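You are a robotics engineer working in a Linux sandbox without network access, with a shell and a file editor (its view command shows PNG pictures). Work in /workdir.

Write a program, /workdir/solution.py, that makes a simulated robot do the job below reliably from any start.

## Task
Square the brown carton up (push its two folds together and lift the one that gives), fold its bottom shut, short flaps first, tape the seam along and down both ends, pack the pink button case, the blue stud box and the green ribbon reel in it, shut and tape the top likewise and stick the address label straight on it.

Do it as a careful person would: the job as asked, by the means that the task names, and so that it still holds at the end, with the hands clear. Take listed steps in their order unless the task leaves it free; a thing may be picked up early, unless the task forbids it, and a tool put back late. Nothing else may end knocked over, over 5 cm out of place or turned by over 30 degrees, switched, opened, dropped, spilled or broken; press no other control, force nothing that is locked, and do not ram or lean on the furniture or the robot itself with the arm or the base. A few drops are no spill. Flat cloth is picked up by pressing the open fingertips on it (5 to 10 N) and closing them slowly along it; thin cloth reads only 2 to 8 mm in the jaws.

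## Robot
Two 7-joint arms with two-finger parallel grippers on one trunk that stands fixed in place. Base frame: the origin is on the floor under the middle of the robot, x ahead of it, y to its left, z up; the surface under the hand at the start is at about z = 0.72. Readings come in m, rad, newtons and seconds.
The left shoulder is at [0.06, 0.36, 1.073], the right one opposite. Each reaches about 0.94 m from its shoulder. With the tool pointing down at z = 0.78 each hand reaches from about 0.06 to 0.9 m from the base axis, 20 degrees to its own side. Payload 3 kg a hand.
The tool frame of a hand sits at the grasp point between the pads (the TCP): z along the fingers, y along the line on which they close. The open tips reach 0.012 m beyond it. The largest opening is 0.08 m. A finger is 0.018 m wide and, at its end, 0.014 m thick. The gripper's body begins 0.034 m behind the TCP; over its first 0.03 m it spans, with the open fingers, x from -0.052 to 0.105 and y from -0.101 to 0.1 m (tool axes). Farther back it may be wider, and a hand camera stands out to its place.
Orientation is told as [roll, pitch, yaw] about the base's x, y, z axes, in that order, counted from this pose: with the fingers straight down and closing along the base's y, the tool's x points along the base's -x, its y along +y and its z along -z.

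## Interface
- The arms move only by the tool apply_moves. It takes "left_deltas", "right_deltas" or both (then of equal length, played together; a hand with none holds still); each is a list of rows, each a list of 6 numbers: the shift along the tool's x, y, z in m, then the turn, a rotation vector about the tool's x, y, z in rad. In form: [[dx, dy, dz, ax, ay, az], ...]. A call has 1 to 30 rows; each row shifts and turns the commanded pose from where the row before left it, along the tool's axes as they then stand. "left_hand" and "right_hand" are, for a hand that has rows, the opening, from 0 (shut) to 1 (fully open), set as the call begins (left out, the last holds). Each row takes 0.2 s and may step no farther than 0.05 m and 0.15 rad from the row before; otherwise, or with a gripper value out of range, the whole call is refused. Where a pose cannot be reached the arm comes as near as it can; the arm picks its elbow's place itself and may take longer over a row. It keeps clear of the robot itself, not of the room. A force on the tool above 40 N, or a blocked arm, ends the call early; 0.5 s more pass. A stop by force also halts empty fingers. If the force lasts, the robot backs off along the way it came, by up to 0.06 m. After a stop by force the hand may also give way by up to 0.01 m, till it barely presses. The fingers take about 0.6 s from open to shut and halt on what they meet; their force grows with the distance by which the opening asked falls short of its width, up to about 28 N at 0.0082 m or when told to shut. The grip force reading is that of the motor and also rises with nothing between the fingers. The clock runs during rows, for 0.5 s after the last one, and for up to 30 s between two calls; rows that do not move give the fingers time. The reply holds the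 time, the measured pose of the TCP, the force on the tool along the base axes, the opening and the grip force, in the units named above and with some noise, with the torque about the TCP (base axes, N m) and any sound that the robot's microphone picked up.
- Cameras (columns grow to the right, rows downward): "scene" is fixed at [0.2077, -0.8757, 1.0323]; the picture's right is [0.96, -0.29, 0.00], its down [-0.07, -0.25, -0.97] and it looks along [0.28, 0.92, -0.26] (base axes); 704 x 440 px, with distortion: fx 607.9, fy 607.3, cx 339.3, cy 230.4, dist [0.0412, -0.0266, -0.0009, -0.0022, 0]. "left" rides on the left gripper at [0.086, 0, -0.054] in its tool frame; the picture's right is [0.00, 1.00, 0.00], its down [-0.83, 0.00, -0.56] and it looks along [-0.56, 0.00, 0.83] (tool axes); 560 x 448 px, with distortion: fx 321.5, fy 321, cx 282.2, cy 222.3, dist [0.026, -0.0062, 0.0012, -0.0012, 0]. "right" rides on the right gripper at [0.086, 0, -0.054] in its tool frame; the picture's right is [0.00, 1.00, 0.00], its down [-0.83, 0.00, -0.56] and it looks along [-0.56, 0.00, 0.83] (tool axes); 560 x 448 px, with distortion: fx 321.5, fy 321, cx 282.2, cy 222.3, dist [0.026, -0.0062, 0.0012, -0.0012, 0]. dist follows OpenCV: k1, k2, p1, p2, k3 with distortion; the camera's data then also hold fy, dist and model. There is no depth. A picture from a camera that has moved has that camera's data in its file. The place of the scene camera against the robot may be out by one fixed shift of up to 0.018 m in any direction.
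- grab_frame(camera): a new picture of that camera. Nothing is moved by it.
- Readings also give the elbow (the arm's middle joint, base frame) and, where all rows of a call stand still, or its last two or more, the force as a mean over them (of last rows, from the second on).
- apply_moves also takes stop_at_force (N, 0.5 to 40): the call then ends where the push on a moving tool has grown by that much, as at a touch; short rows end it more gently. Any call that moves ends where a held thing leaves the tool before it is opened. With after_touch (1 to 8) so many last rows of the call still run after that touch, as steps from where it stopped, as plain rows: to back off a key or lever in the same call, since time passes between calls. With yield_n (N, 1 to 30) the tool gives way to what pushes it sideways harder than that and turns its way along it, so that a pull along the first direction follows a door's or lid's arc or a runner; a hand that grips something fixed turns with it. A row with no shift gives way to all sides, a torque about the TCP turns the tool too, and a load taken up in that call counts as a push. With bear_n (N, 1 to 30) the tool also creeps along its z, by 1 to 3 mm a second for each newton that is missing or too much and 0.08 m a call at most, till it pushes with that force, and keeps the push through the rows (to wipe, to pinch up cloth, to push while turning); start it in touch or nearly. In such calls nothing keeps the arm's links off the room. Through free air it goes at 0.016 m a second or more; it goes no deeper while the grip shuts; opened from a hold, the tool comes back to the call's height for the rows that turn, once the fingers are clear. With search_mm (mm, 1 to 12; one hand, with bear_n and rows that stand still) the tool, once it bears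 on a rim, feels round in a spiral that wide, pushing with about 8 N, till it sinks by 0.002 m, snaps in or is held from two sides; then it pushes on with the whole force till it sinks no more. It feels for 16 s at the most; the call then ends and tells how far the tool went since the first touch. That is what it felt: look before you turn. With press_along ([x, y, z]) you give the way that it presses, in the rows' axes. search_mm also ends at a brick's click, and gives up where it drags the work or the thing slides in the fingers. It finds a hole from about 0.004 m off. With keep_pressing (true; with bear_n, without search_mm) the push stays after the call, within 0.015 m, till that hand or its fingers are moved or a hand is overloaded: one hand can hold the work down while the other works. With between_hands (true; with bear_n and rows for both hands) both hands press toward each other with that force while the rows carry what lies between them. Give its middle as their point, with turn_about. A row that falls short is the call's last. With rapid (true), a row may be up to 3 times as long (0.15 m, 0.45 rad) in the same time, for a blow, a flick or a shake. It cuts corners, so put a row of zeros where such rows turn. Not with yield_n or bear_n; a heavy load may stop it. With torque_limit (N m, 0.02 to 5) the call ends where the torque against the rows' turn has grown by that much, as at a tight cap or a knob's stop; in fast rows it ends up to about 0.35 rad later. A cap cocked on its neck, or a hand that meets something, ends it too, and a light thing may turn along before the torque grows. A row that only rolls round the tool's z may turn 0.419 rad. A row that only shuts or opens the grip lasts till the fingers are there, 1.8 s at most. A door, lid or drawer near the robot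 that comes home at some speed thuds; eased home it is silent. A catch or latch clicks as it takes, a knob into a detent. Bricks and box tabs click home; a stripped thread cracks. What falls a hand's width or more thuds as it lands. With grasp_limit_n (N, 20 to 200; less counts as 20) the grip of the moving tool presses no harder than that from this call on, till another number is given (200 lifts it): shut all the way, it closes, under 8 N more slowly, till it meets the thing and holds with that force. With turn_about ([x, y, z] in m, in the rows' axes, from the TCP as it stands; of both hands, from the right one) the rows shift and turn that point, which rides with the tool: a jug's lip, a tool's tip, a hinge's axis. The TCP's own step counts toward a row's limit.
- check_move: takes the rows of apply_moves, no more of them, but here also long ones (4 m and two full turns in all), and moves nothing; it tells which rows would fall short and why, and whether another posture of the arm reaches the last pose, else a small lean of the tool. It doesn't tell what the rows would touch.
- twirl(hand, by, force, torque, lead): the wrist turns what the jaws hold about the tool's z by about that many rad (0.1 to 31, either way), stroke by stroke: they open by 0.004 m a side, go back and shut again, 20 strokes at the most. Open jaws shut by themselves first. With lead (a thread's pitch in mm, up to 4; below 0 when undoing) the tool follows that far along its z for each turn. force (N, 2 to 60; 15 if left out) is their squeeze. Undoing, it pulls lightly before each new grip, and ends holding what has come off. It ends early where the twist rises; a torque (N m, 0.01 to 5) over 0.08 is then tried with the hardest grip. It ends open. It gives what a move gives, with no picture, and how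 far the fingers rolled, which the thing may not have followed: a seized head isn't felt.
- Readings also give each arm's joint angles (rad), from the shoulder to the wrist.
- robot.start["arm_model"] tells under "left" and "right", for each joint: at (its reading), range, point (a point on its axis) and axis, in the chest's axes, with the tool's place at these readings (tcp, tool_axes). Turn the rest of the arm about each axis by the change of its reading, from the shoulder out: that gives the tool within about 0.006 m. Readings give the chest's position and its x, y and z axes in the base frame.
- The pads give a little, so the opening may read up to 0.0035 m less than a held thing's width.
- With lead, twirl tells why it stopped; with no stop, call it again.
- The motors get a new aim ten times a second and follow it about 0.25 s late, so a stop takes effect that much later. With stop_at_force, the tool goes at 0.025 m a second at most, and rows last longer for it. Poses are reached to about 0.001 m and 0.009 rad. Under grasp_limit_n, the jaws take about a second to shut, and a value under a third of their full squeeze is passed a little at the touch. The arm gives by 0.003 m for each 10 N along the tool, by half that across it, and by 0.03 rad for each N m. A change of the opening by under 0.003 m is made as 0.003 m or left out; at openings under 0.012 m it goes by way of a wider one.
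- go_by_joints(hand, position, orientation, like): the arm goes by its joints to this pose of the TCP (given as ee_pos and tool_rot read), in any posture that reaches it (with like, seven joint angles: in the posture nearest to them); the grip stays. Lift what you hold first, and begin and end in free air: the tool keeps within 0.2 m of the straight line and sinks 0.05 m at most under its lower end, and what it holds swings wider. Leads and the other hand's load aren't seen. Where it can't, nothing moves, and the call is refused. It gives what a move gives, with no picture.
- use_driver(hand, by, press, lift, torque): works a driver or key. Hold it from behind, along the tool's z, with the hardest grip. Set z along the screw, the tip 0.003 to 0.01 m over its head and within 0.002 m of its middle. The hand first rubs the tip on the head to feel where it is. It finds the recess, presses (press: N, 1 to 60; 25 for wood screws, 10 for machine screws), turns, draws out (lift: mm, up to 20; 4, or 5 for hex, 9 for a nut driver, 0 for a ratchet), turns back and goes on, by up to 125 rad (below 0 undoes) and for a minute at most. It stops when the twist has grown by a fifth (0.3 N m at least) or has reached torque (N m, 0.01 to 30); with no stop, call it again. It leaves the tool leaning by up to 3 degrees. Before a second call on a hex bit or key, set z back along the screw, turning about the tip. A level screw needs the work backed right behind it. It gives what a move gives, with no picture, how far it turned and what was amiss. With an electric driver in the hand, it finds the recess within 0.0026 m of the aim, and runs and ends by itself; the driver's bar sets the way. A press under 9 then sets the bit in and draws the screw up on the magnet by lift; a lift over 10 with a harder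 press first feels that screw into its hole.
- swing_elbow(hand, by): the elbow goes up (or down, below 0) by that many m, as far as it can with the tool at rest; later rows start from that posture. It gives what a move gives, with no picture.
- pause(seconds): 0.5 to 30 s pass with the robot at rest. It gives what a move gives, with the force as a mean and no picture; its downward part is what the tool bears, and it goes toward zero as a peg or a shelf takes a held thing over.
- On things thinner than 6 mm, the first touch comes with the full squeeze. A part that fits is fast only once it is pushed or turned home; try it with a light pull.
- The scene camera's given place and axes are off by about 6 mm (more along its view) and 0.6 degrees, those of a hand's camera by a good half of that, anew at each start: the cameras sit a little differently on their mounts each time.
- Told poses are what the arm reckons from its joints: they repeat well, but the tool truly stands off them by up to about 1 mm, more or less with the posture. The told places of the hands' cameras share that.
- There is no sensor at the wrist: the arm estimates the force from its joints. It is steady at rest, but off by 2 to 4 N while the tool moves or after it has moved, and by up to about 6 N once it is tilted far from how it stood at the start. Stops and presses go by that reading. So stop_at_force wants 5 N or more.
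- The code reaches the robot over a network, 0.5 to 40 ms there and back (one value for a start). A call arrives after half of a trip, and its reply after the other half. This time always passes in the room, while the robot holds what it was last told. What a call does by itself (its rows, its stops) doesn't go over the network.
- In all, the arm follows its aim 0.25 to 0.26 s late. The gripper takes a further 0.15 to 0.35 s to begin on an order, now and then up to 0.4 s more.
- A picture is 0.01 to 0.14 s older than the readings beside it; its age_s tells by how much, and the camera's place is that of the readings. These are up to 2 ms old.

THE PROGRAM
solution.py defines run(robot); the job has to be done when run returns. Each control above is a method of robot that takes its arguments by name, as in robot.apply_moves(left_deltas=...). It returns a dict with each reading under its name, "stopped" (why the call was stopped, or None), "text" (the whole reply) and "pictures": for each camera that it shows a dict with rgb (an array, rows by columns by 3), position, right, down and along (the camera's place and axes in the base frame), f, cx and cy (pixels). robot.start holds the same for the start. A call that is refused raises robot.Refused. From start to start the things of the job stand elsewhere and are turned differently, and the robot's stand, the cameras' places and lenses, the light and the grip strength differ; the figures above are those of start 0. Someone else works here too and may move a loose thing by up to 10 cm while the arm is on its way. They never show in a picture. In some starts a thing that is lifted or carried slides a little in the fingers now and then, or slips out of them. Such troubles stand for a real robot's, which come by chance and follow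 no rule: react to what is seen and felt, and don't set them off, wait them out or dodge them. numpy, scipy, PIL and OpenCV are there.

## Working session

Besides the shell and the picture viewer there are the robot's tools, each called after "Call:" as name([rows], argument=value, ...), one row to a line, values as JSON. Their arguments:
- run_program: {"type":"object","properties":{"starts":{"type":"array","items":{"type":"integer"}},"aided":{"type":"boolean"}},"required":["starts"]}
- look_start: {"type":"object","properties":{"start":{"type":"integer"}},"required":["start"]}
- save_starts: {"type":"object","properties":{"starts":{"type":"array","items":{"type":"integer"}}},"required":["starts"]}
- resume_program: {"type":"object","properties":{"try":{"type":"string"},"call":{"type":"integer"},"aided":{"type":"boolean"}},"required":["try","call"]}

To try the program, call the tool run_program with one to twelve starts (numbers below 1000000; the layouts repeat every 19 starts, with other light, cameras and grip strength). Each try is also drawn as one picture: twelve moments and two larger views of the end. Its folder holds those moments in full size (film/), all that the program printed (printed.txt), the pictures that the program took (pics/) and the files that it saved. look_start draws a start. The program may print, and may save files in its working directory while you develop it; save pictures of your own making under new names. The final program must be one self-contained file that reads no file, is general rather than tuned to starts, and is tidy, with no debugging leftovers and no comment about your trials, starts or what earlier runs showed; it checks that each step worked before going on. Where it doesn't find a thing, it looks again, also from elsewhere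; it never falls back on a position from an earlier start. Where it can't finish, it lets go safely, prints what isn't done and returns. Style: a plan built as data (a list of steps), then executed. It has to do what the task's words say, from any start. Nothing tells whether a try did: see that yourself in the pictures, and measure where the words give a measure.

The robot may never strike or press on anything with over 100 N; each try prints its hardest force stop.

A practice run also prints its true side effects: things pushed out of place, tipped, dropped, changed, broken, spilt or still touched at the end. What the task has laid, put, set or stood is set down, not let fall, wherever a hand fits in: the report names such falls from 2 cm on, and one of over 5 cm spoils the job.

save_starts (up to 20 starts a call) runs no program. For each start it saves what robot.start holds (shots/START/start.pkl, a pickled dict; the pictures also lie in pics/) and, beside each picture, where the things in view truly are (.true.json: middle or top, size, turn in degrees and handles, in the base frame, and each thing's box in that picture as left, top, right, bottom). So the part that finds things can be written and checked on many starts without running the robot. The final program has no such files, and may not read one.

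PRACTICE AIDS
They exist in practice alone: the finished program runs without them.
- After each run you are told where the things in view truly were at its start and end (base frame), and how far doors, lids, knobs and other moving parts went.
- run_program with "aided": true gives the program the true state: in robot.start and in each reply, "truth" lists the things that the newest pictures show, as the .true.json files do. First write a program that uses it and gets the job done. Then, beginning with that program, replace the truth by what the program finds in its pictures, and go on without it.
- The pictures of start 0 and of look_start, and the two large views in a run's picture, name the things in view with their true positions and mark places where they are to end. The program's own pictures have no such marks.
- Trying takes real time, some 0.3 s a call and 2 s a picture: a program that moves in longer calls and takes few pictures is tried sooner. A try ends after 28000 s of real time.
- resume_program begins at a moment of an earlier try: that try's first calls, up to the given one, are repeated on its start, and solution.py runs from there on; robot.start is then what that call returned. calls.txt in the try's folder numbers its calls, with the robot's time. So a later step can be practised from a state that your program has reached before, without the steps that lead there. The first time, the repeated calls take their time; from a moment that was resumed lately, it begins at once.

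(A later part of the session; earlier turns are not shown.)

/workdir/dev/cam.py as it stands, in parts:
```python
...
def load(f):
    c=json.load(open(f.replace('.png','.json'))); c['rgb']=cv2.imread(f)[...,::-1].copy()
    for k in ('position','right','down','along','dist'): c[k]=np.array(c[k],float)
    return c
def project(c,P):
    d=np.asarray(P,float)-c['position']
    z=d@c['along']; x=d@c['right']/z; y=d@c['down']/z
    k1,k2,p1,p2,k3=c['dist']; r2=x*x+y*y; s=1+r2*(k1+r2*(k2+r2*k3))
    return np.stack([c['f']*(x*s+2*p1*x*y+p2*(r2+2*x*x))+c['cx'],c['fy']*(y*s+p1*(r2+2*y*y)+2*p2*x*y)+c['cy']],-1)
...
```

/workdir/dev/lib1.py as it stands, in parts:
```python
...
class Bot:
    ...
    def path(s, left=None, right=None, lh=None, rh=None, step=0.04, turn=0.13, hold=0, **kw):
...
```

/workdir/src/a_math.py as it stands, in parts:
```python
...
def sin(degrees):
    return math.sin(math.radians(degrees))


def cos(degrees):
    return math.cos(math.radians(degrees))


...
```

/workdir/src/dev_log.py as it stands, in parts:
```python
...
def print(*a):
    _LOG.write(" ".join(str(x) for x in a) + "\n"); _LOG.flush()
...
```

```bash
cd /workdir/src; cat x0.py x14.py; cat mk.sh lg.sh off.py
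```

```text
def palm(wall, lean, depth=0.0):
    """wall: z into the wall, x along it toward the side to which the wrist leans"""
    return wall @ shift(FINGER_HALF_WIDTH * (1 - cos(lean)), 0, depth - FINGER_HALF_WIDTH * sin(lean)) @ turn(Y, -lean) @ fingertip()
def palms(carton, point, alpha, depth, lean=12):
    return {h: palm(carton @ shift(point[0], SIDE[h] * 0.1085, point[1]) @ turn(Y, alpha - 90) @ turn(X, 90 * SIDE[h]), lean, depth) for h in HANDS}
def series(L): return {h: [x[h] for x in L] for h in L[0]}
def wall_frame(C, side, height):
    long = side in (0, 180)
    return C @ turn(Z, side) @ shift(0.072 if long else 0.105, 0, height - (0 if long else 0.004))
def on_flap(angle, r, off):
    return shift(-r * sin(angle) + off * cos(angle), 0, r * cos(angle) + off * sin(angle))
def carton_boxes(C, height, short, long):
    B = []
    for side in (0, 90, 180, -90):
        W = wall_frame(C, side, height); w = 0.108 if side in (0, 180) else 0.073
        B += [Box(W @ shift(z=-height / 2), vec(0.002, w, height / 2)), Box(W @ turn(Y, -(long if side in (0, 180) else short)) @ shift(z=0.035), vec(0.002, w, 0.035))]
    return B
def flap_poses(W, stations, lean, camera, face):
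    """face 1: pushes on the outer face, -1: on the inner"""
    axes = turn(Y, lean) @ turn(Z, camera) @ DOWN; out = []
    for a, r, off in stations:
        corner = -FINGER_HALF_WIDTH * np.clip(8 * face * vec(cos(a), 0, sin(a)) @ axes[:3, 0], -1, 1)
        out.append(W @ on_flap(a, r, face * (off + 0.00175)) @ axes @ fingertip(corner))
    return out
def bend(rig, C, height, sides, stations, back, face, leans, hold):
    opts = []
    for lean in leans:
      for pair in (sides, sides[::-1]) if sides[0] != 90 else (sides,):
        for cams in ((0, 0), (0, 180), (180, 0), (180, 180)):
            paths = {h: flap_poses(wall_frame(C, s, height), stations + back, lean, c, face) for h, s, c in zip(HANDS, pair, cams)}
            opts.append(((paths, lean, pair, cams), paths))
    for o in opts: print('   ', o[0][1:], '%.3f %.3f' % (rig.hand_gap(o[1], 0.048, ('carton',)), rig.rate(o[1], 0.048, ('carton',))[0]))
    paths, *rest = rig.prepare(opts, 0.048, ('carton',)); print(rest)
    rig.move({h: paths[h][:2] for h in HANDS}, gap=0.048, step=0.02); show(rig, 'in', 'left', 'scene')
    rig.move({h: paths[h][2:len(stations)] for h in HANDS}, step=0.01); rig.wait(hold); show(rig, 'bent', 'left', 'right', 'scene')
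    rig.move({h: paths[h][len(stations):] for h in HANDS}, step=0.015); rig.wait(2); show(rig, 'free', 'left', 'right', 'scene')
def tuck(rig, C, height, last):
    def S(h, u, w): return wall_frame(C, 90 * SIDE[h], height) @ shift(-u, 0, w) @ turn(Z, -90 * SIDE[h]) @ DOWN @ fingertip(0, -0.055 * SIDE[h])
    P = [(-0.03, 0.12), (-0.025, 0.05)] + [(r * sin(a), r * cos(a)) for a, r in ((0, .05), (20, .048), (40, .045), (60, .04), (75, .037))] + [(0.035, 0), (0.033, -0.018), last]
    B = [(0.035, -0.015), (0.04, 0), (0.04, 0.04), (0.02, 0.12)]
    paths = {h: [S(h, *p) for p in P + B] for h in HANDS}
    rig.prepare([(0, paths)], 0.08, ('carton',))
    rig.move({h: paths[h][:2] for h in HANDS}, gap=0.08, step=0.02); show(rig, 'in', 'left')
    rig.move({h: paths[h][2:len(P)] for h in HANDS}, step=0.007); rig.wait(8); show(rig, 'tucked', 'left', 'right', 'scene')
    rig.move({h: paths[h][len(P):] for h in HANDS}, step=0.015); rig.wait(2); show(rig, 'free', 'left', 'right', 'scene')
GUN_GRIP = shift(-0.182, 0.033) @ DOWN
_B = np.array([(0, 0, z, .015) for z in (-.015, .015)] + [(-.04, .02, 0, .034), (-.106, .06, 0, .058)] + [(x, .033, 0, .019) for x in np.arange(-.18, -.29, -.026)])
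def gun_load(grip): return np.c_[carry(np.linalg.inv(grip), _B[:, :3]), _B[:, 3]]
def gun_at(T, s, z, beta, grip=GUN_GRIP): return T @ shift(0, s, z) @ turn(Z, 90) @ turn(Y, beta) @ turn(X, 90) @ grip
def holder(T, s, z, az, lean, cam):
    """az: direction in which the wrist leans"""
    return T @ shift(0, s, z) @ turn(Z, az) @ turn(Y, lean) @ turn(Z, cam) @ DOWN @ fingertip(-0.009 if cam == 0 else 0.009)
@guarded
def run(rig):
    restore(rig, 74, 487); Dev.loud = True
    G = truth_room(rig, (0.743, -0.11), None, feeder=(0.578, 0.195, -110))
    C = place(0.4196, -0.1231, 0.72, -43); T = C @ shift(z=0.1008); grip = GUN_GRIP
    rig.obstacles['carton'] = [Box(C @ shift(z=0.05), vec(0.074, 0.1085, 0.05))]; rig.load['right'] = gun_load(grip)
    def go(*ps, **k):
        rig.move({'right': [gun_at(T, *p, grip) for p in ps]}, **{**dict(step=0.004, settle=1), **k}); print('       ', ps[-1], fm(T[:3, :3].T @ rig.force('right'), 1), fm(T[:3, :3].T @ rig.reading['right_wrist_torque'], 2), 'L', fm(T[:3, :3].T @ rig.force('left'), 1))
    for s in (0.1145, 0.1115): go((s, -.05, 97))
    go((0.1115, -0.025, 97)); go((0.1115, -0.004, 97)); show(rig, 'up', 'scene')
    go((.1115, .004, 95), (.107, .008, 92)); go((.09, .008, 92)); show(rig, 'top', 'scene')
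    H = lambda z: holder(T, -0.045, z, 225, 30, 180)
    rig.move({'left': [H(0.03), shift(-0.03, 0.04) @ H(0.1)]}, step=0.015); show(rig, 'left off', 'left', 'scene')
    rig.park('left')
    go((0.04, .008, 70)); go((-0.01, .008, 45)); show(rig, 'middle', 'scene')
    H2 = lambda z: holder(T, 0.085, z, 90, 35, 0)
    opts = [((az, lean, cam), {'left': [holder(T, 0.085, z, az, lean, cam) for z in (0.1, 0)]}) for az, lean in ((135, 25), (110, 25), (90, 25), (90, 35), (180, 25)) for cam in (0, 180)]
    for o in opts: print(o[0], rig.rate(o[1], 0.08, ('carton',))[0])
    go((-0.1, .008, 40)); show(rig, 'end', 'scene')
cd /workdir/src; cat a_math.py b_arm.py c_rig.py d_see.py dev_log.py "$@" > ../solution.py; python3 -m py_compile ../solution.py
cd /workdir; cat $(bash dev/last.sh)/log.txt
"""offline helpers: exec(open('/workdir/src/off.py').read())"""
import os, sys, builtins, pickle, glob
os.makedirs('/tmp/off', exist_ok=True); os.chdir('/tmp/off')
for f in ('a_math', 'b_arm', 'c_rig', 'd_see', 'dev_log', 'x0'): exec(open('/workdir/src/%s.py' % f).read())
print = builtins.print
class Fake:
    class Refused(Exception): pass
    def __init__(s, start): s.start = start
def rig_at(run_no, n):
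    d = glob.glob('/workdir/runs/%03d_*' % run_no)[0]
    rig = Rig(Fake(pickle.load(open(d + '/reps.pkl', 'rb'))[n])); return rig
def worst(rig, hand, q, gap, work=()):
    b = rig.balls(hand, q, gap)[0]; out = []
    for name, boxes in rig.obstacles.items():
        for i in range(BASE_BALLS, len(b)):
            if name in work and i >= ARM_BALLS: continue
            out.append((round(float(box_gap(b[i:i+1], boxes)), 3), name, i))
    print(sorted(out)[:4], 'own', own_gap(b), 'other', ball_gap(b, rig.balls(OTHER[hand])[0]))
```

```bash
cd /workdir/src; cat x11.py x13.py x8.py; cat ../dev/e19.py | head -80; cat /workdir/runs/075*/log.txt; cat /workdir/runs/074*/log.txt
```

```text
@guarded
def run(rig):
    restore(rig, 73, 456); Dev.loud = True
    G = truth_room(rig, (0.743, -0.11), (0.468, -0.401, 3), feeder=(0.578, 0.195, -110))
    C = place(0.4196, -0.1231, 0.72, -43); T = C @ shift(z=0.1008); grip = GUN_GRIP
    rig.obstacles['carton'] = carton_boxes(C, 0.099, 90, 48)
    rig.park('left')
    path = [shift(z=0.2) @ G @ shift(0.1) @ grip, shift(z=0.05) @ G @ grip, G @ grip]
    rig.prepare([(0, {'right': path})], 0.05, ('gun',)); show(rig, 'gun', 'right')
    rig.move({'right': [path[1], shift(z=0.02) @ path[2]]}, gap=0.05); rig.move({'right': path[2:]}, step=0.008, settle=1); rig.set_gap(['right'], 0.0); show(rig, 'gripped', 'right')
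    rig.move({'right': [shift(z=0.2) @ path[2]]}, step=0.02); del rig.obstacles['gun']; rig.load['right'] = gun_load(grip); show(rig, 'lifted', 'right')
    R = [gun_at(T, *p, grip) for p in ((.16, 0.04, 97), (.14, -.05, 97), (.1175, -.05, 97), (.1175, 0, 97), (.115, .0064, 95), (.1085, .009, 92), (.09, .008, 92))]
    H = lambda z: holder(T, -0.045, z, 225, 30, 180)
    rig.prepare([(0, {'right': R[:1] + R, 'left': [H(0.12), H(0.07)] + [H(0)] * (len(R) - 1) + [H(0.08)]})], 0.08, ('carton',), least=-0.003)
    show(rig, 'ready', 'left', 'right', 'scene')
    rig.move({'left': [H(0.07), H(0.01)]}, gap=0.08, step=0.015); rig.move({'left': [H(-0.005)]}, step=0.005, settle=1); show(rig, 'held', 'left', 'scene')
    rig.move({'right': R[1:2]}, step=0.02); rig.move({'right': R[2:3]}, step=0.004, settle=2); show(rig, 'wall', 'right', 'scene')
    rig.move({'right': R[3:4]}, step=0.004, settle=1); show(rig, 'up', 'right')
    rig.move({'right': R[4:]}, step=0.004, settle=1); show(rig, 'top', 'left', 'right', 'scene')
@guarded
def run(rig):
    restore(rig, 72, 433); Dev.loud = True
    at = lambda k: place(0.436 - 0.03 * k, -0.1115, 0.72, 1.3 - 44 * k)
    tg = lambda k, d, z=0: palms(shift(z=z) @ at(k), (0, 0.065), 0, d, 62)
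    L = [tg(0, -0.03, 0.1), tg(0, -0.02)] + [tg(k, 0.003) for k in np.linspace(0, 1, 6)] + [tg(1, -0.02), tg(1, -0.03, 0.1)]
    def sh(tag):
        show(rig, tag, 'left', 'right'); t = Dev.truth['brown carton']; print('    C', (place(*t['centre'][:2], 0.72, t['yaw'] + 90) @ shift(-0.0717, 0))[:2, 3])
    sh('before')
    rig.move(series(L[:2]), gap=0.07, step=0.02); sh('down'); rig.move(series(L[2:3]), step=0.005, settle=1); sh('squeezed')
    for k in (3, 5, 7): rig.move(series(L[k - 1:k + 1]), step=0.01, angle=0.07); sh(k)
    rig.move(series(L[-2:-1]), step=0.02); sh('open');  rig.move(series(L[-1:]), step=0.02); sh('up')
@guarded
def run(rig):
    restore(rig, 62, 402)
    G = truth_room(rig, (0.743, -0.11), (0.467, -0.401, 3), feeder=(0.578, 0.195, -110))
    C = place(0.4305, -0.113, 0.72, 1.2)
    rig.obstacles['carton'] = carton_boxes(C, 0.099, 90, -60)
    bend(rig, C, 0.099, (180, 0), [(-36, 0.125, 0.0), (-62, 0.075, 0.022), (-62, 0.055, 0.014)] + [(a, 0.05 - max(a, 0) / 18000, 0) for a in range(-60, 91, 15)] + [(90, 0.045, -0.003)], [(70, 0.045, 0), (50, 0.045, 0), (30, 0.05, 0), (20, 0.1, 0.01)], 1, (40,), 9)
def run(robot):
    b = Bot(robot, (45, 179)); b.quiet = False
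    c = V(0.429, -0.1005, 0.8888); Rc = rot(Z, 3.5); gp = V(-0.182, 0.033, 0)
    Rh = Rc @ rot(X, -35) @ rpy(0, 0, -90)
    H = lambda z: tip(c + Rc @ V(0, 0.085, z), Rh, 0.009)
    b.path(left=[(c + V(-0.03, 0.05, 0.16), rpy(0, 0, -90)), H(0.08), H(0.04)])
    b.path(left=[H(-0.005)], step=0.006, hold=2); b.show('held', 'left', 'scene')
    c[0] = b.truth['brown carton']['centre'][0] + 0.072
    def G(s, z, be):
        Rg = Rc @ rot(Z, 90) @ rot(Y, be) @ rot(X, 90); return c + Rc @ V(0, s, z) + Rg @ gp, Rg @ R0
    def rep(tag):
        print('   ', b.force('left'), b.last['right_wrist_torque'], [l for l in b.last['text'].split('\n') if 'sound' in l or 'hear' in l]); b.show(tag, 'left')
    p, R = G(0.02, 0.04, 45)
    b.path(right=[(V(0.5, -0.4, 1.05), rot(Y, 45) @ R0), (V(0.48, -0.35, 1.1), R), (p, R)], hold=1); rep('over')
    b.path(right=[G(0.02, 0.009, 45)], step=0.004, hold=2); rep('press')
    b.path(right=[G(-0.03, 0.009, 45)], step=0.004); rep('drag')
    b.path(right=[G(-0.1085, 0.009, 35)], step=0.004); rep('end')
    b.path(right=[G(-0.1085 - 0.009 * math.sin(a), 0.009 * math.cos(a), 35) for a in (0.5, 1.0, 1.57)] + [G(-0.1175, -0.05, 35)], step=0.004); rep('down')
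    for be in (45, 55, 65):
        b.path(right=[G(-0.1175, -0.05, be)], turn=0.04, hold=1); rep(be)
  TEXT 488 ['heard: rip'] rip
  [488] r p=0.536 0.002 0.948 e=0.5 0.7 0.3 F=5.8 11.7 -3.0 g=0.0218
        (0.1145, -0.05, 97) -3.7 12.5 -3.0 1.06 -0.37 0.68 L 5.0 -1.0 11.7
  [489] r p=0.534 -0.001 0.948 e=1.1 0.7 0.5 F=6.8 10.1 -2.4 g=0.0222
        (0.1115, -0.05, 97) -1.9 12.0 -2.4 1.19 -0.37 0.60 L 3.9 -2.3 13.9
  TEXT 490 ['heard: snap, rip'] snap, rip
  [490] r p=0.534 -0.000 0.972 e=1.0 1.3 -0.2 F=6.3 10.3 -4.1 g=0.0222
        (0.1115, -0.025, 97) -2.4 11.8 -4.1 1.05 -0.43 0.61 L 3.8 -2.3 13.6
  TEXT 491 ['heard: rip'] rip
  [491] r p=0.534 -0.000 0.993 e=1.0 1.3 -0.2 F=5.7 10.1 -3.1 g=0.0222
        (0.1115, -0.004, 97) -2.7 11.3 -3.1 1.06 -0.26 0.66 L 3.7 -2.3 13.9
* 492 up bb=90 bt=90 bw=91 fb=90 ft=90 lt=90 rb=90 rt=90 rw=89 [0.472, -0.172, 0.77] -133.0 90
  TEXT 493 ['heard: rip'] rip
  [493] r p=0.520 -0.015 1.010 e=0.4 0.6 0.2 F=5.4 9.1 -0.8 g=0.0222
        (0.107, 0.008, 92) -2.3 10.3 -0.8 0.74 -0.37 0.69 L 4.1 -2.3 13.4
  [494] r p=0.509 -0.026 1.011 e=1.4 2.3 1.8 F=8.2 13.7 3.4 g=0.023
        (0.09, 0.008, 92) -3.3 15.6 3.4 1.35 -0.22 0.85 L 4.3 -2.4 13.3
* 495 top bb=90 bt=90 bw=91 fb=90 ft=90 lt=90 rb=90 rt=90 rw=89 [0.472, -0.172, 0.77] -133.0 90
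  [496] l p=0.360 -0.116 0.936 e=-0.2 0.1 0.5 F=3.4 -3.8 -0.2 g=0.08
* 498 left off bb=90 bt=90 bw=91 fb=90 ft=90 lb=90 lt=90 lw=89 rt=90 rw=89 [0.457, -0.188, 0.77] -134.0 90
  travel 503 left 2 off 0.01 t=895
  [505] r p=0.425 -0.116 1.011 e=-0.1 0.8 -0.3 F=4.7 7.9 -2.3 g=0.0218
        (0.04, 0.008, 70) -2.0 9.0 -2.3 0.68 -0.23 0.48 L 3.1 0.7 -1.2
  [507] r p=0.341 -0.206 0.980 e=0.5 1.0 -0.8 F=4.2 7.7 -2.0 g=0.0218
        (-0.01, 0.008, 45) -2.2 8.5 -2.0 0.43 -0.16 0.55 L 1.7 -2.1 0.5
* 508 middle bb=90 bt=90 bw=91 fb=90 ft=90 lb=90 lt=90 lw=89 rt=90 rw=89 [0.39, -0.26, 0.77] -135.0 90
  rate 0.009 {'l': '1.29 0.28 -0.52 2.20 0.91 0.55 1.65'}
(135, 25, 0) 0.009148717248769554
  rate 0.029 {'l': '-0.19 0.39 0.94 2.27 0.04 0.34 -0.90'}
(135, 25, 180) 0.02896180251109034
  rate -0.014 {'l': '0.57 0.28 0.15 2.12 0.60 0.69 1.43'}
(110, 25, 0) -0.013582717120702553
  rate 0.038 {'l': '-0.24 0.47 0.99 2.15 0.05 0.59 -1.34'}
(110, 25, 180) 0.0381172054392754
  rate -0.015 {'l': '0.62 0.33 0.09 2.01 0.53 0.90 1.16'}
(90, 25, 0) -0.015433552301868839
  rate 0.037 {'l': '-0.18 0.51 0.93 2.04 0.04 0.81 -1.66'}
(90, 25, 180) 0.037261277657971624
  rate 0.004 {'l': '0.51 0.36 0.14 1.99 0.68 0.99 1.03'}
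(90, 35, 0) 0.004379812585349592
  rate 0.055 {'l': '-0.20 0.54 0.92 2.02 0.25 0.85 -1.84'}
(90, 35, 180) 0.05527361114132729
  rate -0.031 {'l': '0.74 0.22 0.03 2.34 -0.12 0.14 -3.00'}
(180, 25, 0) -0.031228121449454836
  rate -0.031 {'l': '0.76 0.22 0.02 2.34 -0.11 0.14 0.13'}
(180, 25, 180) -0.031228125963480926
  [509] r p=0.271 -0.282 0.971 e=0.0 0.2 0.0 F=3.9 5.6 3.7 g=0.0222
        (-0.1, 0.008, 40) -1.0 6.8 3.7 1.01 -0.22 0.42 L 1.9 -1.1 -1.0
* 510 end bb=90 bt=90 bw=91 fb=90 ft=90 lb=90 lt=90 lw=89 rt=90 rw=89 [0.337, -0.312, 0.77] -137.0 90
  travel 459 left 1 off 0.01 t=840
  rate 0.036 {'r': '-1.67 -0.83 1.50 2.39 0.98 1.10 -0.85'}
  travel 463 right 2 off 0.06 t=846
* 464 gun bt=47 fb=90 ft=48 lt=87 [0.472, -0.172, 0.77] -133.0 90
  [465] r p=0.427 -0.421 0.769 e=-1.0 -0.2 -0.1 F=-1.4 0.2 1.2 g=0.0495
  [466] r p=0.428 -0.420 0.749 e=-0.7 0.3 -0.1 F=0.8 0.3 1.2 g=0.0495
  [467] r p=0.428 -0.420 0.749 e=-0.7 0.4 -0.1 F=1.0 0.1 1.1 g=0.0218
* 468 gripped bb=90 bt=47 fb=90 ft=48 [0.472, -0.172, 0.77] -133.0 90
  [469] r p=0.427 -0.420 0.949 e=-1.1 0.1 0.4 F=-0.3 -0.4 -5.8 g=0.0218
* 470 lifted bt=47 fb=90 ft=48 rw=89 [0.472, -0.172, 0.77] -133.0 90
  rate 0.013 {'r': '-0.32 1.04 0.97 1.46 0.67 1.58 1.25', 'l': '-0.96 -0.60 1.99 2.15 0.10 0.52 1.12'}
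  travel 473 right 1 off 0.03 t=860
  REFUSED 474 the robot refused go_by_joints: it found no way there; nothing moved left -0.53 -1.48 1.32 2.07 0.25 1.09 1.01
  [475] l p=0.340 -0.098 1.172 e=0.8 0.1 -0.6 F=5.4 -6.4 1.3 g=0.0698
  travel 476 left 2 off 0.04 t=868
* 479 ready bb=90 bt=47 bw=91 fb=90 ft=48 lb=90 lt=87 lw=89 rt=87 rw=89 [0.472, -0.172, 0.77] -133.0 90
  [480] l p=0.391 -0.157 0.848 e=0.2 -0.9 2.4 F=2.0 -3.6 5.5 g=0.08
  [481] l p=0.391 -0.157 0.835 e=0.2 -1.2 4.7 F=3.3 -4.0 12.5 g=0.0796
* 483 held bb=90 bt=90 bw=91 ft=90 lt=90 lw=89 rt=90 rw=89 [0.472, -0.172, 0.77] -133.0 90
  TEXT 484 ['the right wrist leant on something, up to 10 N'] None
  [484] r p=0.553 0.019 0.947 e=0.2 -0.1 -0.4 F=3.7 8.0 -2.6 g=0.0218
  [485] r p=0.537 0.004 0.948 e=0.2 0.5 0.1 F=4.9 9.7 -3.3 g=0.0218
* 487 wall bb=90 bt=90 bw=91 ft=90 lt=90 lw=89 rt=90 rw=89 [0.472, -0.172, 0.77] -133.0 90
  [488] r p=0.537 0.003 0.997 e=-0.1 -0.1 -0.5 F=5.1 8.3 -2.7 g=0.0218
* 489 up bb=90 bt=90 bw=91 ft=90 lt=90 lw=89 rt=90 rw=89 [0.472, -0.172, 0.77] -133.0 90
  TEXT 490 ['heard: rip'] rip
  [490] r p=0.507 -0.028 1.013 e=-0.8 0.3 3.2 F=5.1 7.2 8.8 g=0.0218
* 493 top bb=90 bt=90 bw=91 ft=90 lt=90 lw=89 rt=90 rw=89 [0.472, -0.172, 0.77] -133.0 90
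```

```bash
cd /workdir; ls runs | tail -30; ls dev; cat start0/pics/000_scene.json | head -50; ls start0/pics; python3 - <<'E'
import pickle
T=pickle.load(open('/workdir/src/truth19.pkl','rb'))
for k,v in T[8].items(): print(k,v)
E
```

```text
063_start8
064_start8
065_start8
066_start8
067_start8
068_start8
069_start8
070_start0
070_start1
070_start2
070_start3
070_start4
070_start5
070_start6
070_start7
070_start8
070_start9
071_start10
071_start11
071_start12
071_start13
071_start14
071_start15
071_start16
071_start17
071_start18
072_start8
073_start8
074_start8
075_start8
arm.py
cam.py
e1.py
e10.py
e11.py
e12.py
e13.py
e14.py
e15.py
e16.py
e17.py
e18.py
e19.py
e2.py
e20.py
e21.py
e3.py
e4.py
e5.py
e6.py
e7.py
e8.py
e9.py
ik.py
k1.py
k2.py
k3.py
k4.py
k5.py
k6.py
kin.py
last.sh
lay.py
lib0.py
lib1.py
mont.py
{"position": [0.2077, -0.8757, 1.0323], "right": [0.9565, -0.2916, 0.0], "down": [-0.0749, -0.2457, -0.9665], "along": [0.2818, 0.9245, -0.2568], "f": 607.9, "cx": 339.3, "cy": 230.4, "fy": 607.3, "dist": [0.0412, -0.0266, -0.0009, -0.0022, 0], "model": "radial", "age_s": 0.091}000_left.json
000_left.png
000_right.json
000_right.png
000_scene.json
000_scene.png
brown carton {'name': 'brown carton', 'centre': [0.363, -0.041, 0.722], 'size': [0.21, 0.096, 0.004], 'yaw': -88.0, 'tilt': 0, 'foot_top_z': [0.72, 0.723]}
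pink button case {'name': 'pink button case', 'centre': [0.306, 0.15, 0.735], 'size': [0.08, 0.052, 0.03], 'yaw': 86.0, 'tilt': 0, 'foot_top_z': [0.72, 0.75]}
brown carton inside {'name': 'brown carton inside', 'top': [0.321, -0.042, 0.793], 'size': [0.198, 0.128], 'yaw': -88.0}
blue stud box {'name': 'blue stud box', 'centre': [0.434, 0.137, 0.736], 'size': [0.085, 0.05, 0.032], 'yaw': -11.0, 'tilt': 0, 'foot_top_z': [0.72, 0.752]}
green ribbon reel {'name': 'green ribbon reel', 'centre': [0.577, -0.101, 0.734], 'size': [0.056, 0.056, 0.028], 'yaw': -7.0, 'tilt': 0, 'foot_top_z': [0.72, 0.748]}
address label {'name': 'address label', 'centre': [0.553, 0.198, 0.795], 'size': [0.076, 0.114, 0.0], 'yaw': -106.0, 'tilt': 0, 'foot_top_z': [0.794, 0.796]}
brown carton back top flap {'name': 'brown carton back top flap', 'centre': [0.452, -0.177, 0.731], 'handles': [[0.479, -0.176, 0.731]], 'moves': 'turns', 'axis': [-0.04, 1.0, 0.0], 'pivot': [0.416, -0.179, 0.731], 'now': 0.0, 'shut_open': [90.0, 0.0]}
leaflet {'name': 'leaflet', 'centre': [0.743, -0.11, 0.853], 'size': [0.42, 0.193, 0.265], 'yaw': -90.0, 'tilt': 0, 'foot_top_z': [0.72, 0.985]}
brown carton back wall {'name': 'brown carton back wall', 'centre': [0.368, -0.181, 0.731], 'moves': 'turns', 'axis': [-1.0, -0.04, 0.0], 'pivot': [0.372, -0.286, 0.729], 'now': 178.0, 'shut_open': [90.0, 0.0]}
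brown carton front top flap {'name': 'brown carton front top flap', 'centre': [0.447, -0.038, 0.722], 'handles': [[0.474, -0.037, 0.722]], 'moves': 'turns', 'axis': [0.04, -1.0, 0.0], 'pivot': [0.411, -0.039, 0.722], 'now': 0.0, 'shut_open': [90.0, 0.0]}
brown carton left top flap {'name': 'brown carton left top flap', 'centre': [0.441, -0.003, 0.728], 'handles': [[0.469, -0.002, 0.728]], 'moves': 'turns', 'axis': [-0.04, 1.0, -0.03], 'pivot': [0.406, -0.004, 0.728], 'now': 0.0, 'shut_open': [90.0, 0.0]}
red tape gun {'name': 'red tape gun', 'centre': [0.467, -0.401, 0.749], 'size': [0.307, 0.125, 0.058], 'yaw': 3.0, 'tilt': 0, 'foot_top_z': [0.72, 0.778], 'handles': [[0.375, -0.423, 0.749]]}
brown carton left wall {'name': 'brown carton left wall', 'centre': [0.362, -0.006, 0.728], 'moves': 'turns', 'axis': [-1.0, -0.04, 0.0], 'pivot': [0.364, -0.076, 0.729], 'now': 2.0, 'shut_open': [90.0, 0.0]}
brown carton back bottom flap {'name': 'brown carton back bottom flap', 'centre': [0.285, -0.184, 0.731], 'handles': [[0.259, -0.219, 0.731]], 'moves': 'turns', 'axis': [0.04, -1.0, 0.0], 'pivot': [0.32, -0.182, 0.731], 'now': 0.0, 'shut_open': [90.0, 0.0]}
brown carton front bottom flap {'name': 'brown carton front bottom flap', 'centre': [0.279, -0.044, 0.722], 'handles': [[0.251, -0.011, 0.722]], 'moves': 'turns', 'axis': [-0.04, 1.0, 0.0], 'pivot': [0.315, -0.043, 0.722], 'now': 0.0, 'shut_open': [90.0, 0.0]}
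brown carton left bottom flap {'name': 'brown carton left bottom flap', 'centre': [0.282, -0.009, 0.728], 'handles': [[0.255, -0.032, 0.729]], 'moves': 'turns', 'axis': [0.04, -1.0, 0.03], 'pivot': [0.317, -0.007, 0.728], 'now': 0.0, 'shut_open': [90.0, 0.0]}
blue thread cone {'name': 'blue thread cone', 'centre': [0.502, -0.56, 0.774], 'size': [0.054, 0.054, 0.108], 'yaw': -90.0, 'tilt': 0, 'foot_top_z': [0.72, 0.828]}
red thread cone {'name': 'red thread cone', 'centre': [0.582, -0.518, 0.774], 'size': [0.054, 0.054, 0.108], 'yaw': -90.0, 'tilt': 0, 'foot_top_z': [0.72, 0.828]}
rubber pad {'name': 'rubber pad', 'centre': [0.412, -0.522, 0.724], 'size': [0.054, 0.054, 0.009], 'yaw': -90.0, 'tilt': 0, 'foot_top_z': [0.72, 0.729]}
yellow thread cone {'name': 'yellow thread cone', 'centre': [0.582, -0.603, 0.774], 'size': [0.054, 0.054, 0.108], 'yaw': -90.0, 'tilt': 0, 'foot_top_z': [0.72, 0.828]}
label feeder {'name': 'label feeder', 'centre': [0.578, 0.191, 0.757], 'size': [0.12, 0.118, 0.075], 'yaw': -106.0, 'tilt': 0, 'foot_top_z': [0.72, 0.795]}
brown carton right top flap {'name': 'brown carton right top flap', 'centre': [0.45, -0.213, 0.724], 'handles': [[0.477, -0.212, 0.724]], 'moves': 'turns', 'axis': [0.04, -1.0, 0.03], 'pivot': [0.414, -0.214, 0.724], 'now': -0.0, 'shut_open': [90.0, 0.0]}
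brown carton right wall {'name': 'brown carton right wall', 'centre': [0.37, -0.216, 0.724], 'moves': 'turns', 'axis': [-1.0, -0.04, 0.0], 'pivot': [0.367, -0.146, 0.723], 'now': 2.0, 'shut_open': [90.0, 0.0]}
brown carton right bottom flap {'name': 'brown carton right bottom flap', 'centre': [0.29, -0.219, 0.724], 'handles': [[0.262, -0.198, 0.723]], 'moves': 'turns', 'axis': [-0.04, 1.0, -0.03], 'pivot': [0.325, -0.217, 0.724], 'now': -0.0, 'shut_open': [90.0, 0.0]}
```

```bash
cd /workdir; ls runs/074_start8/pics runs/075_start8/pics | tr '\n' ' '; cat dev/cam.py dev/mont.py; ls runs/045* runs/046* runs/047* -d; grep -l "snap" runs/*/printed.txt runs/*/log.txt 2>/dev/null
```

```text
runs/074_start8/pics: 535_right.json 535_right.png 543_right.json 543_right.png 547_right.json 547_right.png 549_right.json 549_right.png 558_left.json 558_left.png 559_right.json 559_right.png 560_scene.json 560_scene.png 563_left.json 563_left.png 564_scene.json 564_scene.png 567_right.json 567_right.png 568_scene.json 568_scene.png 570_right.json 570_right.png 572_left.json 572_left.png 573_right.json 573_right.png 574_scene.json 574_scene.png  runs/075_start8/pics: 568_scene.json 568_scene.png 573_scene.json 573_scene.png 576_scene.json 576_scene.png 578_left.json 578_left.png 579_scene.json 579_scene.png 589_scene.json 589_scene.png 591_scene.json 591_scene.png import json, cv2, numpy as np
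def load(f):
    c=json.load(open(f.replace('.png','.json'))); c['rgb']=cv2.imread(f)[...,::-1].copy()
    for k in ('position','right','down','along','dist'): c[k]=np.array(c[k],float)
    return c
def project(c,P):
    d=np.asarray(P,float)-c['position']
    z=d@c['along']; x=d@c['right']/z; y=d@c['down']/z
    k1,k2,p1,p2,k3=c['dist']; r2=x*x+y*y; s=1+r2*(k1+r2*(k2+r2*k3))
    return np.stack([c['f']*(x*s+2*p1*x*y+p2*(r2+2*x*x))+c['cx'],c['fy']*(y*s+p1*(r2+2*y*y)+2*p2*x*y)+c['cy']],-1)
def ray(c,uv):
    K=np.array([[c['f'],0,c['cx']],[0,c['fy'],c['cy']],[0,0,1]])
    q=cv2.undistortPoints(np.asarray(uv,float).reshape(-1,1,2),K,c['dist']).reshape(-1,2)
    return q[:,:1]*c['right']+q[:,1:]*c['down']+c['along']
def onz(c,uv,z):
    r=ray(c,uv); return c['position']+r*((z-c['position'][2])/r[:,2:])
def tri(cs,uvs):
    A=np.zeros((3,3));b=np.zeros(3)
    for c,uv in zip(cs,uvs):
        r=ray(c,uv)[0]; r/=np.linalg.norm(r); M=np.eye(3)-np.outer(r,r); A+=M; b+=M@c['position']
    return np.linalg.solve(A,b)
def rect(c,o,u,v,w,h,res,grid=0.01):
    U,W=np.meshgrid(np.arange(int(w/res))*res,np.arange(int(h/res))*res)
    P=np.array(o)+U[...,None]*np.array(u)+W[...,None]*np.array(v)
    m=project(c,P).astype(np.float32)
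    im=cv2.remap(c['rgb'][...,::-1].copy(),m[...,0],m[...,1],cv2.INTER_CUBIC)
    if grid:
        g=int(round(grid/res)); im[::g,::3]=(0,255,255); im[::3,::g]=(0,255,255)
    return im
import sys,cv2,numpy as np
# mont.py out cols scale files...
out,cols,sc=sys.argv[1],int(sys.argv[2]),float(sys.argv[3])
ims=[]
for f in sys.argv[4:]:
    im=cv2.imread(f); im=cv2.resize(im,None,fx=sc,fy=sc,interpolation=cv2.INTER_CUBIC if sc>1 else cv2.INTER_AREA)
    cv2.putText(im,f.split('/')[-1],(4,14),0,0.5,(0,255,255),1); ims.append(im)
h=max(i.shape[0] for i in ims); w=max(i.shape[1] for i in ims)
n=-(-len(ims)//cols)
M=np.zeros((n*h,cols*w,3),np.uint8)
for k,i in enumerate(ims): M[k//cols*h:k//cols*h+i.shape[0],k%cols*w:k%cols*w+i.shape[1]]=i
cv2.imwrite(out,M)
runs/045_start8
runs/046_start8
runs/047_start8
runs/049_start8/log.txt
runs/075_start8/log.txt
```

```bash
cd /workdir; cat runs/049_start8/log.txt | cut -c1-220; python3 dev/mont.py /tmp/m.png 2 1 runs/074_start8/pics/535_right.png runs/074_start8/pics/547_right.png runs/074_start8/pics/568_scene.png runs/075_start8/pics/576_scene.png; ls runs/049_start8/pics | grep png
```

```text
  [180] l p=0.423 -0.016 0.945 e=-0.6 0.3 0.9 0.4d F=0.8 -2.8 0.6 g=0.08
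  [181] l p=0.425 -0.015 0.904 e=1.0 1.1 5.7 0.4d F=3.2 -4.9 14.5 g=0.0788
* 183 held bb=89 bt=1 bw=93 fb=89 ft=1 lb=96 lt=-0 lw=87 rb=97 [0.357, -0.102, 0.839] -86.0 90 []
  [184] r p=0.434 -0.184 1.081 e=0.2 1.4 0.2 0.5d F=2.4 8.6 -3.2 g=0.0218
    [ 1.9 -0.6 13.8] [0.16, -0.41, 0.6] []
* 185 over bb=90 bt=1 bw=93 fb=90 ft=1 lb=96 lt=-0 lw=87 rb=97 [0.357, -0.102, 0.839] -86.0 90 []
  TEXT ['heard: rip']
  [186] r p=0.434 -0.185 1.051 e=-0.0 0.5 1.1 0.9d F=2.2 8.8 3.0 g=0.0218
    [ 3.3 -3.  12.6] [0.4, -0.67, 0.54] ['heard: rip']
* 187 press bb=90 bt=1 bw=93 fb=90 ft=2 lb=96 lt=-0 lw=87 rb=97 [0.357, -0.102, 0.839] -86.0 90 []
  TEXT ['heard: rip, rip']
  [188] r p=0.438 -0.235 1.051 e=0.7 1.0 0.8 1.1d F=3.7 10.2 2.1 g=0.0218
    [ 3.  -3.1 12.7] [0.75, -0.5, 0.77] ['heard: rip, rip']
* 189 drag bb=90 bt=1 bw=93 fb=90 ft=2 lb=96 lt=-0 lw=87 rb=97 [0.356, -0.102, 0.839] -86.0 90 []
  TEXT ['heard: rip, rip, rip, rip']
  [190] r p=0.444 -0.338 1.029 e=0.1 0.7 0.2 0.8d F=3.4 9.1 1.9 g=0.0218
    [ 3.3 -2.9 12.4] [0.88, -0.25, 0.73] ['heard: rip, rip, rip, rip']
* 191 end bb=90 bt=1 bw=93 fb=90 ft=2 lb=96 lt=-0 lw=87 rb=97 [0.356, -0.102, 0.839] -86.0 90 []
  TEXT ['heard: rip']
  [192] r p=0.444 -0.348 0.968 e=-0.0 -0.6 -2.0 1.3d F=1.0 6.5 -2.0 g=0.0218
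    [ 3.  -2.2 13.2] [-0.36, -0.58, 0.77] ['heard: rip']
* 193 down bb=90 bt=1 bw=93 fb=90 ft=1 lb=96 lt=-0 lw=87 rb=97 [0.357, -0.102, 0.839] -86.0 90 []
  [194] r p=0.443 -0.323 0.990 e=0.4 0.3 -1.0 1.3d F=2.9 5.6 -3.6 g=0.0218
    [ 3.4 -2.2 13.5] [-0.33, -0.57, 0.59] []
* 195 45 bb=90 bt=1 bw=93 fb=90 ft=1 lb=96 lt=-0 lw=87 rb=97 [0.357, -0.102, 0.839] -86.0 90 []
  TEXT ['heard: snap']
  [196] r p=0.441 -0.295 1.006 e=-0.1 -0.5 -1.3 1.5d F=2.1 3.9 -1.4 g=0.0222
    [ 4.4 -1.9 12.7] [-0.6, -0.79, 0.6] ['heard: snap']
* 197 55 bb=90 bt=1 bw=93 fb=90 ft=1 lb=96 lt=-0 lw=87 rb=97 [0.357, -0.102, 0.839] -86.0 90 []
  [198] r p=0.439 -0.267 1.020 e=-0.1 -2.2 1.8 1.4d F=3.6 -2.8 10.3 g=0.023
    [ 4.8 -1.  12.4] [-0.48, -0.71, 0.66] []
* 199 65 bb=91 bt=1 bw=93 fb=90 ft=1 lb=96 lt=-0 lw=87 rb=97 [0.358, -0.101, 0.839] -86.0 90 []
232_left.png
233_scene.png
235_left.png
237_left.png
239_left.png
241_left.png
243_left.png
245_left.png
248_left.png
250_left.png
```

View /tmp/m.png

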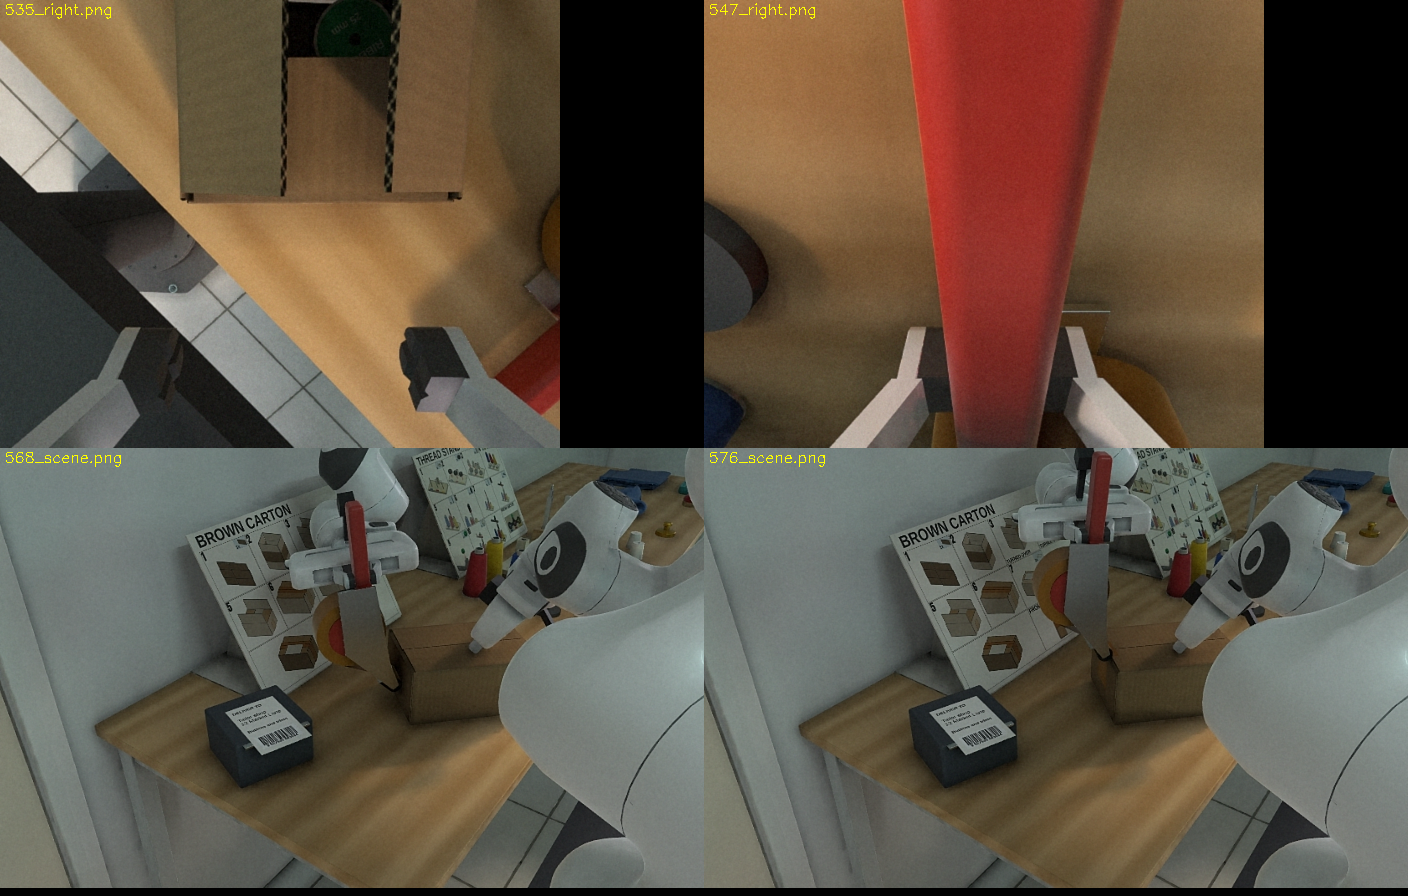

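```bash
cd /workdir; python3 - <<'E'
import sys,glob,pickle; sys.path.insert(0,'dev')
from cam import *
import math
T=pickle.load(open('/workdir/src/truth19.pkl','rb'))
ims=[]
for st,d in ((8,'070'),(3,'070')):
    g=T[st]['red tape gun']; a=math.radians(g['yaw']); u=np.array([math.cos(a),math.sin(a),0]); v=np.array([-math.sin(a),math.cos(a),0])
    G=np.array([g['centre'][0],g['centre'][1],0.749])+0.1415*u-0.0505*v
    best=None
    for f in sorted(glob.glob(f'runs/{d}_start{st}/pics/*right.png')):
        c=load(f); p=project(c,G[None]); dd=G-c['position']; print(f,p,dd)
E
ls runs/04[3-9]*/pics | head -80 | tr '\n' ' '
```

```text
runs/070_start8/pics/000_right.png [[ 28.48049578 194.36093596]] [ 0.18044904 -0.28372525 -0.3203    ]
runs/070_start8/pics/020_right.png [[265.72993545 322.26396377]] [ 0.23554904 -0.02432525 -0.4212    ]
runs/070_start8/pics/024_right.png [[ 1.59698844e+02 -4.20658535e-02]] [ 0.10524904 -0.06732525 -0.352     ]
runs/070_start8/pics/026_right.png [[141.14805605  96.89389869]] [ 0.22324904 -0.10462525 -0.3408    ]
runs/070_start8/pics/030_right.png [[366.21023662 119.9568973 ]] [-0.01575096 -0.10112525 -0.382     ]
runs/070_start3/pics/000_right.png [[111.56941023 170.96639378]] [ 0.13225117 -0.16111554 -0.2821    ]
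runs/070_start3/pics/020_right.png [[188.86473924 317.85029527]] [ 0.22815117 -0.13031554 -0.421     ]
runs/070_start3/pics/024_right.png [[ 131.34267636 -174.89262751]] [ 0.09845117 -0.17351554 -0.3516    ]
runs/070_start3/pics/026_right.png [[28.50800387 65.09890326]] [ 0.21585117 -0.21181554 -0.3408    ]
runs/070_start3/pics/030_right.png [[455.60953865  74.86390524]] [-0.02314883 -0.20701554 -0.3823    ]
runs/043_start8/pics: 188_left.json 188_left.png 190_left.json 190_left.png 193_left.json 193_left.png 195_left.json 195_left.png 199_left.json 199_left.png 201_left.json 201_left.png 204_left.json 204_left.png  runs/044_start8/pics: 201_left.json 201_left.png 204_left.json 204_left.png 205_right.json 205_right.png 207_left.json 207_left.png 208_right.json 208_right.png 210_left.json 210_left.png 211_right.json 211_right.png 213_left.json 213_left.png 214_right.json 214_right.png 218_left.json 218_left.png 219_right.json 219_right.png  runs/045_start8/pics: 221_right.json 221_right.png 228_left.json 228_left.png 229_scene.json 229_scene.png 231_left.json 231_left.png 232_scene.json 232_scene.png  runs/046_start8/pics: 234_scene.json 234_scene.png 236_scene.json 236_scene.png 237_right.json 237_right.png 238_left.json 238_left.png 240_scene.json 240_scene.png 241_right.json 241_right.png 242_left.json 242_left.png  runs/048_start8/pics: 232_left.json 232_left.png 233_scene.json 233_scene.png 235_scene.json 235_scene.png 236_left.json 236_left.png 238_scene.json 238_scene.png 239_left.json 
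```

```bash
cd /workdir; python3 - <<'E'
import cv2,numpy as np
A=[]
for f,box in (('runs/074_start8/pics/568_scene.png',(290,80,470,280)),('runs/075_start8/pics/573_scene.png',(290,60,470,260)),('runs/075_start8/pics/576_scene.png',(290,60,470,260)),('runs/075_start8/pics/579_scene.png',(290,60,470,260))):
    im=cv2.imread(f)[box[1]:box[3],box[0]:box[2]]
    im=cv2.resize(im,None,fx=4,fy=4,interpolation=cv2.INTER_CUBIC); im=np.clip((im/255.)**0.7*300,0,255).astype(np.uint8); A.append(im)
cv2.imwrite('/tmp/m.png',np.vstack([np.hstack(A[:2]),np.hstack(A[2:])]))
E
```

```text
(no output)
```

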